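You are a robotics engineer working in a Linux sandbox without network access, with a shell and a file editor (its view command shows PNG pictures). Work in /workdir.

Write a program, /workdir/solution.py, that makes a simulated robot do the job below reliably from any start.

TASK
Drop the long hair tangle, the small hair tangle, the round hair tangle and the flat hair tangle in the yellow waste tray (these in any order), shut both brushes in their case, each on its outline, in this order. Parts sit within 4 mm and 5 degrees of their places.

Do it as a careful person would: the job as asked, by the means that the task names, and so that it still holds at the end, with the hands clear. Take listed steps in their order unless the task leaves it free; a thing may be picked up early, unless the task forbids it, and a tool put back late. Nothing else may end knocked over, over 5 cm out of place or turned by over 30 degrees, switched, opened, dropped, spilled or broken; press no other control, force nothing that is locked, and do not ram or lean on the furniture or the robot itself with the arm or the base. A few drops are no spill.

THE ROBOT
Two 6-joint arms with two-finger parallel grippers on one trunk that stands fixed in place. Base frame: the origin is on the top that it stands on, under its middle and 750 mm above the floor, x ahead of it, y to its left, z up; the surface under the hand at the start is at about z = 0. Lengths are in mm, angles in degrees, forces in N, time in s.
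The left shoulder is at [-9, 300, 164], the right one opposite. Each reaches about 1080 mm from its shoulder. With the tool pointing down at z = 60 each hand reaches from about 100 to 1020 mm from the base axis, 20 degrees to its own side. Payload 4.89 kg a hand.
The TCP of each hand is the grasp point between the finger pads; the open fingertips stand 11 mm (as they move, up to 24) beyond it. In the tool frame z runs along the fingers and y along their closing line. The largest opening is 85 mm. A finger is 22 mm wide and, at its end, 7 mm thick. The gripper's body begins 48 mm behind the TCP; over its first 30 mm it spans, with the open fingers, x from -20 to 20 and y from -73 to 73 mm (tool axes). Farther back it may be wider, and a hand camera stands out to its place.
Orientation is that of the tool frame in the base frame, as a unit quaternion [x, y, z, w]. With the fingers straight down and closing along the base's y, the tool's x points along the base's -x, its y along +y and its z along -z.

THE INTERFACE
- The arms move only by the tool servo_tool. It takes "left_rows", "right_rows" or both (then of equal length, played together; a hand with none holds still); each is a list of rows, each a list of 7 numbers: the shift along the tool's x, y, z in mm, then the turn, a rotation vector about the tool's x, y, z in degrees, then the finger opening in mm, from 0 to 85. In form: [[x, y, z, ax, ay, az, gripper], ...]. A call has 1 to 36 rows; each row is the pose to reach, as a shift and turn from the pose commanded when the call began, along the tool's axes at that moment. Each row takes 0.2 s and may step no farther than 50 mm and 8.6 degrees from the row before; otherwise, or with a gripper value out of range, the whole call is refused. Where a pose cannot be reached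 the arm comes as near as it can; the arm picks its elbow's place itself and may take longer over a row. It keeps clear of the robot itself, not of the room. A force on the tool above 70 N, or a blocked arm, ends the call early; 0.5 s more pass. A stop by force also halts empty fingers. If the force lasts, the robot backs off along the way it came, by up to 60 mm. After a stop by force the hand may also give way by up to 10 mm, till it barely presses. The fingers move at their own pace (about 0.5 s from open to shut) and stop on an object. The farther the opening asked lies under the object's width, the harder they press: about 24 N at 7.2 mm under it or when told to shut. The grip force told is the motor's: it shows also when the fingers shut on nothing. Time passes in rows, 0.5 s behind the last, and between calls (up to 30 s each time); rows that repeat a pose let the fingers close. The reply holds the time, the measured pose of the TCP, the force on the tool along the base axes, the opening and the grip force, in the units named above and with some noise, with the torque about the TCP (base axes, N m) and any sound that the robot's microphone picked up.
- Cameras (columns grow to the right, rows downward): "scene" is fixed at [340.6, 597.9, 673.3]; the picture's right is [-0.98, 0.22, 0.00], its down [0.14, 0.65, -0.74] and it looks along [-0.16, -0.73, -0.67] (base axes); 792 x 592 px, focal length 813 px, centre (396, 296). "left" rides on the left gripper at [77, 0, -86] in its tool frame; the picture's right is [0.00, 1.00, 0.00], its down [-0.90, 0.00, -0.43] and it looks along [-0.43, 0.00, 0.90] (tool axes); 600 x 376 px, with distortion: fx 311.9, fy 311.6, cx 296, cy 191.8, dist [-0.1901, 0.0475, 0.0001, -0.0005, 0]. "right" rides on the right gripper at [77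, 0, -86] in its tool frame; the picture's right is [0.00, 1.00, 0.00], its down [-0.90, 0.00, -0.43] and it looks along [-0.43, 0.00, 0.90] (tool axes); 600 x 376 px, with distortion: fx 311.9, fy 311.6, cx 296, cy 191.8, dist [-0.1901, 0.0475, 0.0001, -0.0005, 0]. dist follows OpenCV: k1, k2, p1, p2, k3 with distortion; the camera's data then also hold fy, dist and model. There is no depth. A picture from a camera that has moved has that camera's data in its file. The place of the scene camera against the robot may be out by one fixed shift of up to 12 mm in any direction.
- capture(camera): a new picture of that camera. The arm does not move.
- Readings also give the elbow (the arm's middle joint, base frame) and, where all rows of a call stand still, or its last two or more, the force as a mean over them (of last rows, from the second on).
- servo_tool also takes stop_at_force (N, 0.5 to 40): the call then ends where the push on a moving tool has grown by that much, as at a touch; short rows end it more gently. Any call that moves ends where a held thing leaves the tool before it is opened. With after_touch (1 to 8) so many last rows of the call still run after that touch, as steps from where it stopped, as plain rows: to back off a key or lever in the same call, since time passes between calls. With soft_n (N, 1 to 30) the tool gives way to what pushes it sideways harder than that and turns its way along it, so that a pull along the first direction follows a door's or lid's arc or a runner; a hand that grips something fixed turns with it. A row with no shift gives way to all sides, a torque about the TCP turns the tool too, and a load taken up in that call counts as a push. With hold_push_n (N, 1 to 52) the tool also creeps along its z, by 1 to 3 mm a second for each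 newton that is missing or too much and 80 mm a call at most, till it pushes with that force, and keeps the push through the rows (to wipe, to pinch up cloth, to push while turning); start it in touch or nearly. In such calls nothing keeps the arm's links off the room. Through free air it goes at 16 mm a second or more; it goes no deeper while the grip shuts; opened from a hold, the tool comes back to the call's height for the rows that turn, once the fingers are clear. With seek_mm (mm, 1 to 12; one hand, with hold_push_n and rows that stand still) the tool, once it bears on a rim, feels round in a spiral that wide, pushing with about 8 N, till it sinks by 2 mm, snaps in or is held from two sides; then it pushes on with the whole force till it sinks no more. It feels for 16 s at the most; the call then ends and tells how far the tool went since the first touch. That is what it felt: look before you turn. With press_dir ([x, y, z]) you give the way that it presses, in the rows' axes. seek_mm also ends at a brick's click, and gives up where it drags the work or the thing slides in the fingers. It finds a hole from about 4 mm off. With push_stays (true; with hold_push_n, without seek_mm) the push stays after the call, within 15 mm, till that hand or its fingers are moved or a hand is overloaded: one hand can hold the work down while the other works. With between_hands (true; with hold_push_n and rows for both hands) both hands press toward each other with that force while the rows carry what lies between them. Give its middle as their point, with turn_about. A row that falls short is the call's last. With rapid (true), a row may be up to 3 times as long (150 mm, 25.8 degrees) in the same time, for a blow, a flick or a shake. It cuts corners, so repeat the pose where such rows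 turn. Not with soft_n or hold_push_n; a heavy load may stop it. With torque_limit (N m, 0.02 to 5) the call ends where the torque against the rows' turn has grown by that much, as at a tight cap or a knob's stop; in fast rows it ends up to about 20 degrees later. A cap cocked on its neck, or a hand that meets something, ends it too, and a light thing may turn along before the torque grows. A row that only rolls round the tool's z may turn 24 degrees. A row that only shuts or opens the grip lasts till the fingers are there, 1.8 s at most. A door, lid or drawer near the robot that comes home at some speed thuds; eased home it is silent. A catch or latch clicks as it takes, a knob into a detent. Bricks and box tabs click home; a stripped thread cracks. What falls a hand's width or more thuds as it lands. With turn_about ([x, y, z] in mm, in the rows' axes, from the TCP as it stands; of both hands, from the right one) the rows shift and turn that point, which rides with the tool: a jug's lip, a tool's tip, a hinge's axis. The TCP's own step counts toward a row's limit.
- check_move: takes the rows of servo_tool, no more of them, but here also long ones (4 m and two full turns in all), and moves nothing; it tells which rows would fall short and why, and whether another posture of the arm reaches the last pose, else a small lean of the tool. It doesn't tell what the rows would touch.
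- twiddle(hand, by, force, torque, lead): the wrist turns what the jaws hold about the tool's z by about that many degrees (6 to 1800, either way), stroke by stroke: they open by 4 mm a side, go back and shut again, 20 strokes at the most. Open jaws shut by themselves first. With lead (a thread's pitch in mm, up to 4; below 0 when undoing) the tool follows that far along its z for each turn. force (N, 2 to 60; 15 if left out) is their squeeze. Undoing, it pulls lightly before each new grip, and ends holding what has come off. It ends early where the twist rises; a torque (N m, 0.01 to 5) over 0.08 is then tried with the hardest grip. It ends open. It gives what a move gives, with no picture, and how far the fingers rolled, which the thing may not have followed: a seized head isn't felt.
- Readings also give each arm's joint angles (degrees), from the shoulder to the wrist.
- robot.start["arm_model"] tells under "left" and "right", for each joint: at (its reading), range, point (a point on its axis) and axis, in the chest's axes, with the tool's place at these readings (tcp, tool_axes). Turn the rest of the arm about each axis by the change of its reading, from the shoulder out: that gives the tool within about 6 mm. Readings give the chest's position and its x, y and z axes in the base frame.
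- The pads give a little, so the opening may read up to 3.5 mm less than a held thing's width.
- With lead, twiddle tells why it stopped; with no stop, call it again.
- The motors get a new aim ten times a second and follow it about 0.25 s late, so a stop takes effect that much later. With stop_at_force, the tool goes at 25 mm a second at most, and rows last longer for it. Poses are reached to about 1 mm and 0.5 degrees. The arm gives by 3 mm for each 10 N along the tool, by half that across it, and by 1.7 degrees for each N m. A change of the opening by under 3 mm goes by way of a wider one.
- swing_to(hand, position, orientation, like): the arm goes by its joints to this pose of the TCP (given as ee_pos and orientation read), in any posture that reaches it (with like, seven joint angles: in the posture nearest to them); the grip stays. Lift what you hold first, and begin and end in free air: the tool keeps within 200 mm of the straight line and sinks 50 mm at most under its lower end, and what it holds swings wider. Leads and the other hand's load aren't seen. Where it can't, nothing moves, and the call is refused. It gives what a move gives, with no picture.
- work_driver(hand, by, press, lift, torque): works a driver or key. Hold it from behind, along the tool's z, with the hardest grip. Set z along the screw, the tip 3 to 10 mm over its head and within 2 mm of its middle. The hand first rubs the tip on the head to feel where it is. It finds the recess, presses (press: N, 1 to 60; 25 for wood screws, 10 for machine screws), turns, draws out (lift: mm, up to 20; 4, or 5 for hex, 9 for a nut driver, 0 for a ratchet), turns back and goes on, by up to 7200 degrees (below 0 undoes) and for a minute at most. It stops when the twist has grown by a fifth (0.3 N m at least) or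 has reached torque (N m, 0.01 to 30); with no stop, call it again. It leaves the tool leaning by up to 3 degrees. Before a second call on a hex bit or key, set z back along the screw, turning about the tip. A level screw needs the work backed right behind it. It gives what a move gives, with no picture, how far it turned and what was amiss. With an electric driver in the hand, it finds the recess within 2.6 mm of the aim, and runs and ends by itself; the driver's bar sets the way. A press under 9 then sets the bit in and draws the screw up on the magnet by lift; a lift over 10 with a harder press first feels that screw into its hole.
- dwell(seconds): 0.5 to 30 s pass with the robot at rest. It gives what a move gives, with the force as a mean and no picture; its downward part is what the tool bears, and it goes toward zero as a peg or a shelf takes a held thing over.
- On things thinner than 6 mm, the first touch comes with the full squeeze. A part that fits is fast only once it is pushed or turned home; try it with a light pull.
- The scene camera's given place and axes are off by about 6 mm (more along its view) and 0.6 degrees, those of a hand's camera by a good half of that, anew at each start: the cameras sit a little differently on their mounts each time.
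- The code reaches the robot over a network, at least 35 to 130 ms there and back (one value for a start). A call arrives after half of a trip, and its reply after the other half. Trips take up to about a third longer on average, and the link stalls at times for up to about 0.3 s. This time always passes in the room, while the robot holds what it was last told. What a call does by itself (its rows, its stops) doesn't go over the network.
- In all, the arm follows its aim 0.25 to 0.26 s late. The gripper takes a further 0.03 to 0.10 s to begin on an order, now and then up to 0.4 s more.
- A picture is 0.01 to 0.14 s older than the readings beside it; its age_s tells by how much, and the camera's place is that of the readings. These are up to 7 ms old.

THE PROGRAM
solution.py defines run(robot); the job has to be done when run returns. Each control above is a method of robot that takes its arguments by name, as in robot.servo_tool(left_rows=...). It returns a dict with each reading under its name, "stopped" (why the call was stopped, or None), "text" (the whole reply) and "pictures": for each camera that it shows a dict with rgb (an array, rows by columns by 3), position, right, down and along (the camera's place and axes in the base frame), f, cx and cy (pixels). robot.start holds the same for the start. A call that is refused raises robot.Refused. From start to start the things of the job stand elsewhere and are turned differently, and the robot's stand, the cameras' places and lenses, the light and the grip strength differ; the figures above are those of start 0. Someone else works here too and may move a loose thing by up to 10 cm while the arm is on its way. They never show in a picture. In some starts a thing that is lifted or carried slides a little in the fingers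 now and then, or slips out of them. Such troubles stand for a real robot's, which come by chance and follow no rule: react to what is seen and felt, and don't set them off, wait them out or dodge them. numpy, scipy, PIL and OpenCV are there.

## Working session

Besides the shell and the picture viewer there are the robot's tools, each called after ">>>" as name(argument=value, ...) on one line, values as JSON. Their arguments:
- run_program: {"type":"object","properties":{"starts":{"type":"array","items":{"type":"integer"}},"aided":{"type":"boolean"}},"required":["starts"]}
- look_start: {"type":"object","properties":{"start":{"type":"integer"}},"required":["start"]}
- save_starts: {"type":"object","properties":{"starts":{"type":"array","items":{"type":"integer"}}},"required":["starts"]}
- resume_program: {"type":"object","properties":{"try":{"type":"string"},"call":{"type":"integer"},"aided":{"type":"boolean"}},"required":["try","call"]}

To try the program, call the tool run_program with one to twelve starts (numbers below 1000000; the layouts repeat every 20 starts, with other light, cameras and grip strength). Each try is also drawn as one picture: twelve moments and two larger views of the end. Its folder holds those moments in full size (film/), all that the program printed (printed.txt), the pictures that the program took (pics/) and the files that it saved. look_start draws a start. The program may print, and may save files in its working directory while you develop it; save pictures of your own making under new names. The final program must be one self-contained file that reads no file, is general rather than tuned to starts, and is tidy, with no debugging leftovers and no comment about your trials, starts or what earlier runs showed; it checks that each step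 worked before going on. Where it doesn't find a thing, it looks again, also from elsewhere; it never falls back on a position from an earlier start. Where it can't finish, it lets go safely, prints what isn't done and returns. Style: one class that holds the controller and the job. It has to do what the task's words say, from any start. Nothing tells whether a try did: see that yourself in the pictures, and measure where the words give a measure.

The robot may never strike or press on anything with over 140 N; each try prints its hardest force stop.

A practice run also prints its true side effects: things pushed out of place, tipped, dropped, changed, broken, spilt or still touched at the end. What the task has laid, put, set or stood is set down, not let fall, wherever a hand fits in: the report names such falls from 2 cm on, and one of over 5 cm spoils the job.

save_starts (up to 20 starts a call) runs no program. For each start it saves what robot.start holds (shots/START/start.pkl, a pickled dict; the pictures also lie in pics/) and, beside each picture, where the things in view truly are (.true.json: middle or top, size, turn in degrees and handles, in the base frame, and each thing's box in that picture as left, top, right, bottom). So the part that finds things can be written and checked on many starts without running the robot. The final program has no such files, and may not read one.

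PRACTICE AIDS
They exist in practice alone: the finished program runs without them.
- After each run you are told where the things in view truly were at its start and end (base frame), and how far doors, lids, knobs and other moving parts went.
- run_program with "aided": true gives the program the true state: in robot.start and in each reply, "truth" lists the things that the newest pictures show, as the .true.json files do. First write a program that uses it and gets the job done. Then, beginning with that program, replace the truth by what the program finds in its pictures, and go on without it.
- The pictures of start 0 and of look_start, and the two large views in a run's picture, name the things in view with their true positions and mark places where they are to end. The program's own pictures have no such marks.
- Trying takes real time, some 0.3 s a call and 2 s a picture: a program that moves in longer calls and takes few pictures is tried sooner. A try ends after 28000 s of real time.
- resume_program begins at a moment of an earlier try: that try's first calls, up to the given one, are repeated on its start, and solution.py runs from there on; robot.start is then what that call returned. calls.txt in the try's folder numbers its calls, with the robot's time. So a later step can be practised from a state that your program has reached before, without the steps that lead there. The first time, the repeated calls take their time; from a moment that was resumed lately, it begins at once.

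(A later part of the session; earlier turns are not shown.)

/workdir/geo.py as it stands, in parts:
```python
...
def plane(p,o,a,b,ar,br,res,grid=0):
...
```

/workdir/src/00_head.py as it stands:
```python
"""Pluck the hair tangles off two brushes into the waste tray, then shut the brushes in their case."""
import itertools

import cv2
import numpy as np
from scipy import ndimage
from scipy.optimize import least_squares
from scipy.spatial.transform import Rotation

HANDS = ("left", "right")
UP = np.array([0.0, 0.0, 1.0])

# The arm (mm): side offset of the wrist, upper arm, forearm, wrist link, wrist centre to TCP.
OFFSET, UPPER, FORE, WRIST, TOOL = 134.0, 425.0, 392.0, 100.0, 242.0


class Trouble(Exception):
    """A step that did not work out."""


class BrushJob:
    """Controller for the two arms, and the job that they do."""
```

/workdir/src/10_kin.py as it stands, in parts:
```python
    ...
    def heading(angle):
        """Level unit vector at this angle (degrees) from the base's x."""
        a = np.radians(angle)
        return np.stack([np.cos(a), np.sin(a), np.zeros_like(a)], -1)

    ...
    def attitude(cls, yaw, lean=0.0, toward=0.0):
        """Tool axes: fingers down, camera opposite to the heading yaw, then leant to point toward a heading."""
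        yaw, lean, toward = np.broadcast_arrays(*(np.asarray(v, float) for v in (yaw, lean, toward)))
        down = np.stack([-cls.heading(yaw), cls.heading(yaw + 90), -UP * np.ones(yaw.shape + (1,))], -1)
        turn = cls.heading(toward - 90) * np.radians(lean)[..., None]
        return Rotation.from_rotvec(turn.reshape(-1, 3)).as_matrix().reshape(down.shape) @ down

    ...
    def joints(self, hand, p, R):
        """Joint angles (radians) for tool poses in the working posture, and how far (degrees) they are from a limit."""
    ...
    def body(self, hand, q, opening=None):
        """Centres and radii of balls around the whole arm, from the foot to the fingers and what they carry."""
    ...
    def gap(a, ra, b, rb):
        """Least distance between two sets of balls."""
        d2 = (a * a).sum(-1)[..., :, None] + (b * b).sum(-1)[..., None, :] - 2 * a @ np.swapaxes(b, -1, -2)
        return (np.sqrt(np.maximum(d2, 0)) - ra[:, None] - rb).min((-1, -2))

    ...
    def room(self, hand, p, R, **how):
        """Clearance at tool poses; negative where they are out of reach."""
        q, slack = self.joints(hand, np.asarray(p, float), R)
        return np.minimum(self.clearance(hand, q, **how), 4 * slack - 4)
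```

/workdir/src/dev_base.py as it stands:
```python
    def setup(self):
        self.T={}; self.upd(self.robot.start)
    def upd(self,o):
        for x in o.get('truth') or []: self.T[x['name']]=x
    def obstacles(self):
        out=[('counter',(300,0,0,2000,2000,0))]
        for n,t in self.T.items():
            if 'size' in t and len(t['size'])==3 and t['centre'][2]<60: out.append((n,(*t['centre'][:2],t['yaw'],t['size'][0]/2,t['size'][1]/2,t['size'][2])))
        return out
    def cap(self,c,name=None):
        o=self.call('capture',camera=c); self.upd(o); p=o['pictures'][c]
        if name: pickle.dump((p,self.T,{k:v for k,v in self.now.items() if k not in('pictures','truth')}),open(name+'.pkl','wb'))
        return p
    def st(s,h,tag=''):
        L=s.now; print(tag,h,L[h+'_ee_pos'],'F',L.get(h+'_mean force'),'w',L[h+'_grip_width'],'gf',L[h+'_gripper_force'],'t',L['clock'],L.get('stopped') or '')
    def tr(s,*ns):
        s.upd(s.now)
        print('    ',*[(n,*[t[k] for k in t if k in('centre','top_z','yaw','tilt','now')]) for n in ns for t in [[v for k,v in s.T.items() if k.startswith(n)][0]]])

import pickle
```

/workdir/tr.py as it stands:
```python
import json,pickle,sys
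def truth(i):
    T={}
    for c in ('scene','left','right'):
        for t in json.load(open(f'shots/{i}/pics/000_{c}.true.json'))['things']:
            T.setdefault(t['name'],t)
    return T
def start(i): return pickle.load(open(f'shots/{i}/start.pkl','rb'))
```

>>> run_program(starts=[0,15], aided=true)

```text
start 0: the program ran to its end; ended at 40 s after 33 calls; force stops 0; side effects: none; picture: runs/009_start0/film.png
truly, at the start (base frame, mm): long hair tangle middle [348.0, -227.0, 32.0]; waste tray top [451.0, -403.0, 4.0], turned -88.0 degrees; small hair tangle middle [391.0, -229.0, 32.0]; round hair tangle middle [328.0, -111.0, 32.0]; flat hair tangle middle [288.0, -110.0, 32.0]; brush case middle [257.0, 91.0, 12.0], turned 173.0 degrees; mint hairbrush middle [248.0, -104.0, 14.0], turned -5.0 degrees; pink hairbrush middle [304.0, -234.0, 14.0], turned 4.0 degrees; yellow waste tray middle [451.0, -403.0, 18.0], turned -88.0 degrees; brush case lid middle [420.0, 72.0, 15.0], turned to 176.0 degrees (shut 0.0, open 176.0)
truly, at the end (base frame, mm): long hair tangle middle [348.0, -227.0, 32.0]; waste tray top [451.0, -403.0, 4.0], turned -88.0 degrees; small hair tangle middle [391.0, -229.0, 32.0]; round hair tangle middle [328.0, -111.0, 32.0]; flat hair tangle middle [288.0, -110.0, 32.0]; brush case middle [257.0, 92.0, 12.0], turned 173.0 degrees; mint hairbrush middle [248.0, -104.0, 14.0], turned -5.0 degrees; pink hairbrush middle [304.0, -234.0, 14.0], turned 4.0 degrees; brush case lid middle [256.0, 92.0, 39.0], turned to -0.0 degrees (shut 0.0, open 176.0); yellow waste tray middle [451.0, -403.0, 18.0], turned -88.0 degrees; old toothbrush middle [210.0, 365.0, 8.0], turned -10.0 degrees; brush-cleaning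 rake middle [201.0, 430.0, 7.0], turned 10.0 degrees; lilac hairbrush middle [256.0, 510.0, 14.0], turned 3.0 degrees
truly, parts that move: brush case lid turns from 0 (shut) to 176 (open) degrees: 176 at the start, -0 to 176 on the way, -0 at the end
grip left [509.9, 59.2, 50.5] F [0.12, -0.19, 0.29] w 44.0 gf 13.9 t 9.4 
     []176.0 [257.0, 91.0, 12.0] 173.0 0
phi 152.0 left [491.2, 63.0, 117.5] F [-0.43, -0.84, -0.76] w 44.0 gf 14.0 t 11.9 
     []152.7 [257.0, 92.0, 12.0] 173.0 0
phi 128.0 left [446.9, 68.9, 173.0] F [0.29, 0.11, -0.34] w 44.0 gf 13.9 t 14.3 
     []129.0 [256.0, 92.0, 12.0] 173.0 0
phi 104.0 left [382.8, 74.5, 205.8] F [0.54, 0.52, 0.9] w 44.0 gf 14.5 t 16.8 
     []105.9 [254.0, 91.0, 12.0] 173.0 0
phi 80.0 left [310.0, 84.0, 211.5] F [-0.58, 0.69, 5.14] w 44.0 gf 14.2 t 19.2 
     []81.7 [253.0, 91.0, 12.0] 173.0 0
let go left [309.9, 84.0, 211.4] F [-0.04, -0.24, 0.01] w 54.8 gf 0.1 t 21.3 
     []81.6 [253.0, 91.0, 12.0] 173.0 0
pre left [312.8, 83.6, 209.1] F [-0.04, -0.24, 0.01] w 54.8 gf 0.1 t 25.9 
     []81.6 [253.0, 91.0, 12.0] 173.0 0
grip left [312.6, 83.6, 209.1] F [-0.35, 0.0, 0.23] w 44.3 gf 13.9 t 27.1 
     []81.5 [253.0, 91.0, 12.0] 173.0 0
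phi 60.0 left [254.8, 91.0, 190.3] F [-0.31, -0.41, 1.4] w 44.3 gf 14.4 t 29.6 
     []60.9 [255.0, 91.0, 12.0] 173.0 0
phi 40.0 left [205.8, 97.0, 152.1] F [0.18, 0.02, 0.2] w 44.3 gf 14.3 t 32.0 
     []40.1 [256.0, 90.0, 12.0] 173.0 0
phi 20.0 left [172.3, 100.4, 101.2] F [-0.12, 0.17, 0.12] w 44.3 gf 13.9 t 34.5 
     []20.0 [256.0, 90.0, 12.0] 173.0 0
phi 0.0 left [158.9, 103.3, 42.4] F [1.05, -0.24, 3.12] w 44.3 gf 14.0 t 36.9 
     ['heard: click']-0.0 [257.0, 92.0, 12.0] 173.0 0
open left [159.0, 103.2, 41.3] F [0.34, 0.05, 0.25] w 56.7 gf 0.0 t 38.2 
     []-0.0 [257.0, 92.0, 12.0] 173.0 0
end left [158.1, 103.4, 101.4] F [0.34, 0.05, 0.25] w 56.7 gf 0.0 t 40.0 
     []-0.0 [257.0, 92.0, 12.0] 173.0 0

start 15: the program ran to its end; ended at 55 s after 37 calls; force stops 0; side effects: none; picture: runs/009_start15/film.png
truly, at the start (base frame, mm): long hair tangle middle [363.0, -292.0, 32.0]; waste tray top [440.0, -483.0, 4.0], turned -80.0 degrees; small hair tangle middle [405.0, -294.0, 32.0]; round hair tangle middle [557.0, -186.0, 32.0]; flat hair tangle middle [517.0, -188.0, 32.0]; brush case middle [360.0, 36.0, 12.0], turned -6.0 degrees; mint hairbrush middle [477.0, -185.0, 14.0], turned -2.0 degrees; pink hairbrush middle [318.0, -301.0, 14.0], turned 5.0 degrees; yellow waste tray middle [440.0, -483.0, 18.0], turned -80.0 degrees; brush case lid middle [197.0, 54.0, 15.0], turned to 176.0 degrees (shut 0.0, open 176.0)
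truly, at the end (base frame, mm): long hair tangle middle [363.0, -292.0, 32.0]; small hair tangle middle [405.0, -294.0, 32.0]; round hair tangle middle [557.0, -186.0, 32.0]; flat hair tangle middle [517.0, -188.0, 32.0]; brush case middle [362.0, 36.0, 12.0], turned -6.0 degrees; mint hairbrush middle [477.0, -185.0, 14.0], turned -2.0 degrees; pink hairbrush middle [318.0, -301.0, 14.0], turned 5.0 degrees; brush case lid middle [363.0, 36.0, 39.0], turned to -0.0 degrees (shut 0.0, open 176.0); yellow waste tray middle [440.0, -483.0, 18.0], turned -80.0 degrees; old toothbrush middle [260.0, 315.0, 8.0], turned -10.0 degrees; brush-cleaning rake middle [251.0, 380.0, 7.0], turned 10.0 degrees
truly, parts that move: brush case lid turns from 0 (shut) to 176 (open) degrees: 176 at the start, -0 to 176 on the way, -0 at the end
grip left [105.8, 62.6, 49.3] F [-0.09, -0.11, 0.12] w 44.1 gf 21.6 t 14.4 
     []176.0 [360.0, 36.0, 12.0] -6.0 0
phi 152.0 left [125.8, 60.2, 116.8] F [0.03, -0.1, -0.89] w 44.1 gf 21.5 t 17.0 
     []152.3 [362.0, 36.0, 12.0] -6.0 0
phi 128.0 left [171.7, 57.2, 172.9] F [-0.07, 0.31, -0.32] w 44.1 gf 20.9 t 19.6 
     []127.8 [362.0, 36.0, 12.0] -6.0 0
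phi 104.0 left [234.0, 48.7, 204.3] F [-0.14, -0.56, 0.2] w 44.1 gf 21.2 t 22.1 
     []105.1 [365.0, 34.0, 12.0] -6.0 0
phi 80.0 left [304.7, 42.9, 211.3] F [0.31, -0.06, 0.16] w 44.1 gf 21.5 t 24.6 
     []84.0 [373.0, 35.0, 12.0] -6.0 0
let go left [304.7, 42.9, 210.2] F [0.02, -0.27, 0.45] w 54.5 gf 0.1 t 26.0 
     []84.1 [373.0, 35.0, 12.0] -6.0 0
pre left [304.7, 43.1, 208.7] F [0.02, -0.27, 0.45] w 54.5 gf 0.0 t 30.8 
     []84.1 [373.0, 35.0, 12.0] -6.0 0
grip left [304.7, 43.1, 208.8] F [0.0, -0.11, 0.39] w 44.0 gf 20.9 t 32.1 
     []84.0 [373.0, 35.0, 12.0] -6.0 0
free at 70 left [334.1, 39.8, 203.5] F [-0.02, -0.15, -0.07] w 54.3 gf 0.2 t 38.8 
     []73.6 [374.0, 35.0, 12.0] -6.0 0
free at 90 left [275.2, 45.3, 210.5] F [0.02, 0.06, -0.09] w 54.5 gf 0.1 t 46.2 
     []84.9 [344.0, 38.0, 12.0] -6.0 0
free at 62 left [353.0, 37.3, 192.9] F [-0.12, 0.02, -0.14] w 54.3 gf 0.2 t 53.6 
     []-0.0 [362.0, 36.0, 12.0] -6.0 0
```

```bash
cd /workdir; for d in $(ls -d runs/* | tail -2); do cut -c1-150 $d/printed.txt | paste - - | cut -c1-200; done
```

```text
grip left [509.9, 59.2, 50.5] F [0.12, -0.19, 0.29] w 44.0 gf 13.9 t 9.4 	     []176.0 [257.0, 91.0, 12.0] 173.0 0
phi 152.0 left [491.2, 63.0, 117.5] F [-0.43, -0.84, -0.76] w 44.0 gf 14.0 t 11.9 	     []152.7 [257.0, 92.0, 12.0] 173.0 0
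phi 128.0 left [446.9, 68.9, 173.0] F [0.29, 0.11, -0.34] w 44.0 gf 13.9 t 14.3 	     []129.0 [256.0, 92.0, 12.0] 173.0 0
phi 104.0 left [382.8, 74.5, 205.8] F [0.54, 0.52, 0.9] w 44.0 gf 14.5 t 16.8 	     []105.9 [254.0, 91.0, 12.0] 173.0 0
phi 80.0 left [310.0, 84.0, 211.5] F [-0.58, 0.69, 5.14] w 44.0 gf 14.2 t 19.2 	     []81.7 [253.0, 91.0, 12.0] 173.0 0
let go left [309.9, 84.0, 211.4] F [-0.04, -0.24, 0.01] w 54.8 gf 0.1 t 21.3 	     []81.6 [253.0, 91.0, 12.0] 173.0 0
pre left [312.8, 83.6, 209.1] F [-0.04, -0.24, 0.01] w 54.8 gf 0.1 t 25.9 	     []81.6 [253.0, 91.0, 12.0] 173.0 0
grip left [312.6, 83.6, 209.1] F [-0.35, 0.0, 0.23] w 44.3 gf 13.9 t 27.1 	     []81.5 [253.0, 91.0, 12.0] 173.0 0
phi 60.0 left [254.8, 91.0, 190.3] F [-0.31, -0.41, 1.4] w 44.3 gf 14.4 t 29.6 	     []60.9 [255.0, 91.0, 12.0] 173.0 0
phi 40.0 left [205.8, 97.0, 152.1] F [0.18, 0.02, 0.2] w 44.3 gf 14.3 t 32.0 	     []40.1 [256.0, 90.0, 12.0] 173.0 0
phi 20.0 left [172.3, 100.4, 101.2] F [-0.12, 0.17, 0.12] w 44.3 gf 13.9 t 34.5 	     []20.0 [256.0, 90.0, 12.0] 173.0 0
phi 0.0 left [158.9, 103.3, 42.4] F [1.05, -0.24, 3.12] w 44.3 gf 14.0 t 36.9 	     ['heard: click']-0.0 [257.0, 92.0, 12.0] 173.0 0
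open left [159.0, 103.2, 41.3] F [0.34, 0.05, 0.25] w 56.7 gf 0.0 t 38.2 	     []-0.0 [257.0, 92.0, 12.0] 173.0 0
end left [158.1, 103.4, 101.4] F [0.34, 0.05, 0.25] w 56.7 gf 0.0 t 40.0 	     []-0.0 [257.0, 92.0, 12.0] 173.0 0
grip left [105.8, 62.6, 49.3] F [-0.09, -0.11, 0.12] w 44.1 gf 21.6 t 14.4 	     []176.0 [360.0, 36.0, 12.0] -6.0 0
phi 152.0 left [125.8, 60.2, 116.8] F [0.03, -0.1, -0.89] w 44.1 gf 21.5 t 17.0 	     []152.3 [362.0, 36.0, 12.0] -6.0 0
phi 128.0 left [171.7, 57.2, 172.9] F [-0.07, 0.31, -0.32] w 44.1 gf 20.9 t 19.6 	     []127.8 [362.0, 36.0, 12.0] -6.0 0
phi 104.0 left [234.0, 48.7, 204.3] F [-0.14, -0.56, 0.2] w 44.1 gf 21.2 t 22.1 	     []105.1 [365.0, 34.0, 12.0] -6.0 0
phi 80.0 left [304.7, 42.9, 211.3] F [0.31, -0.06, 0.16] w 44.1 gf 21.5 t 24.6 	     []84.0 [373.0, 35.0, 12.0] -6.0 0
let go left [304.7, 42.9, 210.2] F [0.02, -0.27, 0.45] w 54.5 gf 0.1 t 26.0 	     []84.1 [373.0, 35.0, 12.0] -6.0 0
pre left [304.7, 43.1, 208.7] F [0.02, -0.27, 0.45] w 54.5 gf 0.0 t 30.8 	     []84.1 [373.0, 35.0, 12.0] -6.0 0
grip left [304.7, 43.1, 208.8] F [0.0, -0.11, 0.39] w 44.0 gf 20.9 t 32.1 	     []84.0 [373.0, 35.0, 12.0] -6.0 0
free at 70 left [334.1, 39.8, 203.5] F [-0.02, -0.15, -0.07] w 54.3 gf 0.2 t 38.8 	     []73.6 [374.0, 35.0, 12.0] -6.0 0
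free at 90 left [275.2, 45.3, 210.5] F [0.02, 0.06, -0.09] w 54.5 gf 0.1 t 46.2 	     []84.9 [344.0, 38.0, 12.0] -6.0 0
free at 62 left [353.0, 37.3, 192.9] F [-0.12, 0.02, -0.14] w 54.3 gf 0.2 t 53.6 	     []-0.0 [362.0, 36.0, 12.0] -6.0 0
```

```bash
cd /workdir; cat > feas.py <<'E'
import numpy as np,time,itertools
from tr import *
exec(open('src/00_head.py').read()+open('src/10_kin.py').read()+open('src/20_move.py').read()+open('src/dev_base.py').read())
EDGE=[205,230,200,250,205,245,240,235,255,255,205,245,235,245,245,240,250,245,255,255]
class Fake:
    def __init__(s,i): s.start=start(i)
def plan(b,name,c,yaw,verbose=True):
    u=b.heading(yaw); best=None
    A,L,Tw=np.array(list(itertools.product((-80,-62,-45),(15,30,42,55),range(-180,180,15)))).T
    R=b.attitude(Tw+180,L,Tw); p=c+A[:,None]*u+13.5*UP-24*R[...,2]+11*R[...,0]
    ql,sl=b.joints('left',p,R); rl=b.room('left',p,R,opening=0,touch=(name,'counter'),other=False)
    ok=np.where(rl>5)[0]
    if not len(ok): return -99,'left cannot'
    cl,rr=b.body('left',ql[ok],0); tot=np.full(len(ok),99.); solo=[]
    for a in (42,85):
        opts=[]; so=[]
        for y,ln in itertools.product((0,180,20,-20,160,200),(0,)):
            R2=b.attitude(yaw+y,ln,yaw); p2=c+a*u+28.5*UP-24*R2[:,2]
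            r0=b.room('right',p2,R2,opening=50,touch=(name,'counter'),other=False); so.append(r0)
            cr,r2=b.body('right',b.joints('right',p2,R2)[0],50)
            opts.append(np.minimum(r0,b.gap(cl,rr,cr,r2)))
        tot=np.minimum(tot,np.max(opts,0)); solo.append(round(max(so)))
    tot=np.minimum(tot,rl[ok]); k=tot.argmax(); j=ok[k]
    return tot[k],(A[j],L[j],Tw[j],'n',(tot>12).sum(),'rsolo',solo,'l',round(rl[j]))
if __name__=='__main__':
  for i in range(20):
    b=BrushJob(Fake(i)); b.T=truth(i); b.wall=EDGE[i]+390
    for n in ('mint hairbrush','pink hairbrush'):
        t=b.T[n]; c=np.array([*t['centre'][:2],0.]); t0=time.time()
        r=plan(b,n,c,t['yaw']); print(i,n[:4],t['centre'][:2],round(r[0]),*[x if isinstance(x,(str,list)) else int(x) for x in (r[1] if not isinstance(r[1],str) else [r[1]])])
E
python3 feas.py
```

```text
0 mint [248.0, -104.0] 14 -80 15 -90 n 15 rsolo [33, 33] l 14
0 pink [304.0, -234.0] 12 -80 30 -30 n 8 rsolo [33, 33] l 12
1 mint [428.0, -386.0] 12 -80 30 -90 n 5 rsolo [33, 33] l 12
1 pink [310.0, -516.0] 8 -80 42 -120 n 0 rsolo [33, 33] l 8
2 mint [176.0, -110.0] 14 -80 15 -105 n 9 rsolo [33, 33] l 14
2 pink [399.0, -279.0] 12 -80 30 -30 n 12 rsolo [33, 33] l 12
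3 mint [353.0, -213.0] 12 -80 30 -30 n 11 rsolo [28, 32] l 12
3 pink [385.0, -297.0] 12 -62 30 -75 n 8 rsolo [32, 33] l 12
4 mint [261.0, -381.0] 8 -62 42 -120 n 0 rsolo [23, 33] l 8
4 pink [248.0, -544.0] -23 -45 42 -135 n 0 rsolo [32, 33] l 8
5 mint [354.0, -399.0] 8 -80 42 -90 n 0 rsolo [33, 33] l 8
5 pink [313.0, -524.0] 8 -80 42 -135 n 0 rsolo [33, 28] l 8
6 mint [378.0, -301.0] 12 -80 30 -30 n 10 rsolo [33, 33] l 12
6 pink [475.0, -488.0] 8 -80 30 -105 n 0 rsolo [33, 8] l 12
7 mint [420.0, -337.0] 12 -62 30 -75 n 8 rsolo [33, 33] l 12
7 pink [313.0, -452.0] 8 -62 42 -105 n 0 rsolo [33, 33] l 8
8 mint [266.0, -341.0] 9 -62 30 -90 n 0 rsolo [28, 30] l 12
8 pink [362.0, -454.0] 8 -62 42 -90 n 0 rsolo [33, 33] l 8
9 mint [253.0, -159.0] 14 -80 15 -75 n 12 rsolo [33, 32] l 14
9 pink [355.0, -349.0] 12 -62 30 -90 n 2 rsolo [33, 33] l 12
10 mint [362.0, -105.0] 14 -80 15 -105 n 21 rsolo [33, 33] l 14
10 pink [302.0, -266.0] 12 -80 30 -75 n 6 rsolo [33, 33] l 12
11 mint [289.0, -429.0] 8 -80 42 -120 n 0 rsolo [33, 33] l 8
11 pink [416.0, -574.0] 8 -80 42 -105 n 0 rsolo [29, 30] l 8
12 mint [427.0, -441.0] 8 -80 42 -75 n 0 rsolo [33, 33] l 8
12 pink [375.0, -563.0] 8 -62 42 -105 n 0 rsolo [33, 33] l 8
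13 mint [296.0, -359.0] 8 -80 42 -105 n 0 rsolo [33, 33] l 8
13 pink [411.0, -519.0] 9 -62 30 -45 n 0 rsolo [33, 33] l 12
14 mint [445.0, -474.0] 11 -80 30 -75 n 0 rsolo [18, 32] l 12
14 pink [389.0, -549.0] 8 -80 42 -105 n 0 rsolo [18, 18] l 8
15 mint [477.0, -185.0] 3 -80 15 -90 n 0 rsolo [33, 3] l 14
15 pink [318.0, -301.0] 12 -80 30 -90 n 5 rsolo [33, 33] l 12
16 mint [340.0, -377.0] 8 -80 42 -90 n 0 rsolo [33, 33] l 8
16 pink [412.0, -478.0] 8 -80 42 -75 n 0 rsolo [33, 33] l 8
17 mint [259.0, -481.0] -8 -45 42 -120 n 0 rsolo [22, 26] l 8
17 pink [360.0, -568.0] 8 -62 42 -120 n 0 rsolo [33, 33] l 8
18 mint [221.0, -210.0] 14 -80 15 -90 n 11 rsolo [33, 33] l 14
18 pink [412.0, -373.0] 12 -62 30 -90 n 3 rsolo [33, 33] l 12
19 mint [442.0, -251.0] 12 -80 30 0 n 12 rsolo [31, 32] l 12
19 pink [398.0, -339.0] 12 -80 30 -120 n 8 rsolo [32, 31] l 12
```

```bash
cd /workdir; python3 - <<'E'
from geo import *; from tr import *; from mont import mont
d='runs/002_start0/'
H=lambda a:np.array([np.cos(np.radians(a)),np.sin(np.radians(a)),0])
p,_=pickle.load(open(d+'h.pkl','rb')); a=plane(p,[257,91,4],H(173+90),H(173),(-125,125),(-90,90),0.17,10)
p,_=pickle.load(open(d+'d.pkl','rb')); b=plane(p,[304,-234,10],H(4),H(94),(-125,125),(-35,35),0.17,10)
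p,_=pickle.load(open(d+'f.pkl','rb')); c=plane(p,[248,-104,10],H(-5),H(85),(-125,125),(-35,35),0.17,10)
cv2.imwrite('v/m.png',np.vstack([a,b,c]))
E
```

```text
(no output)
```

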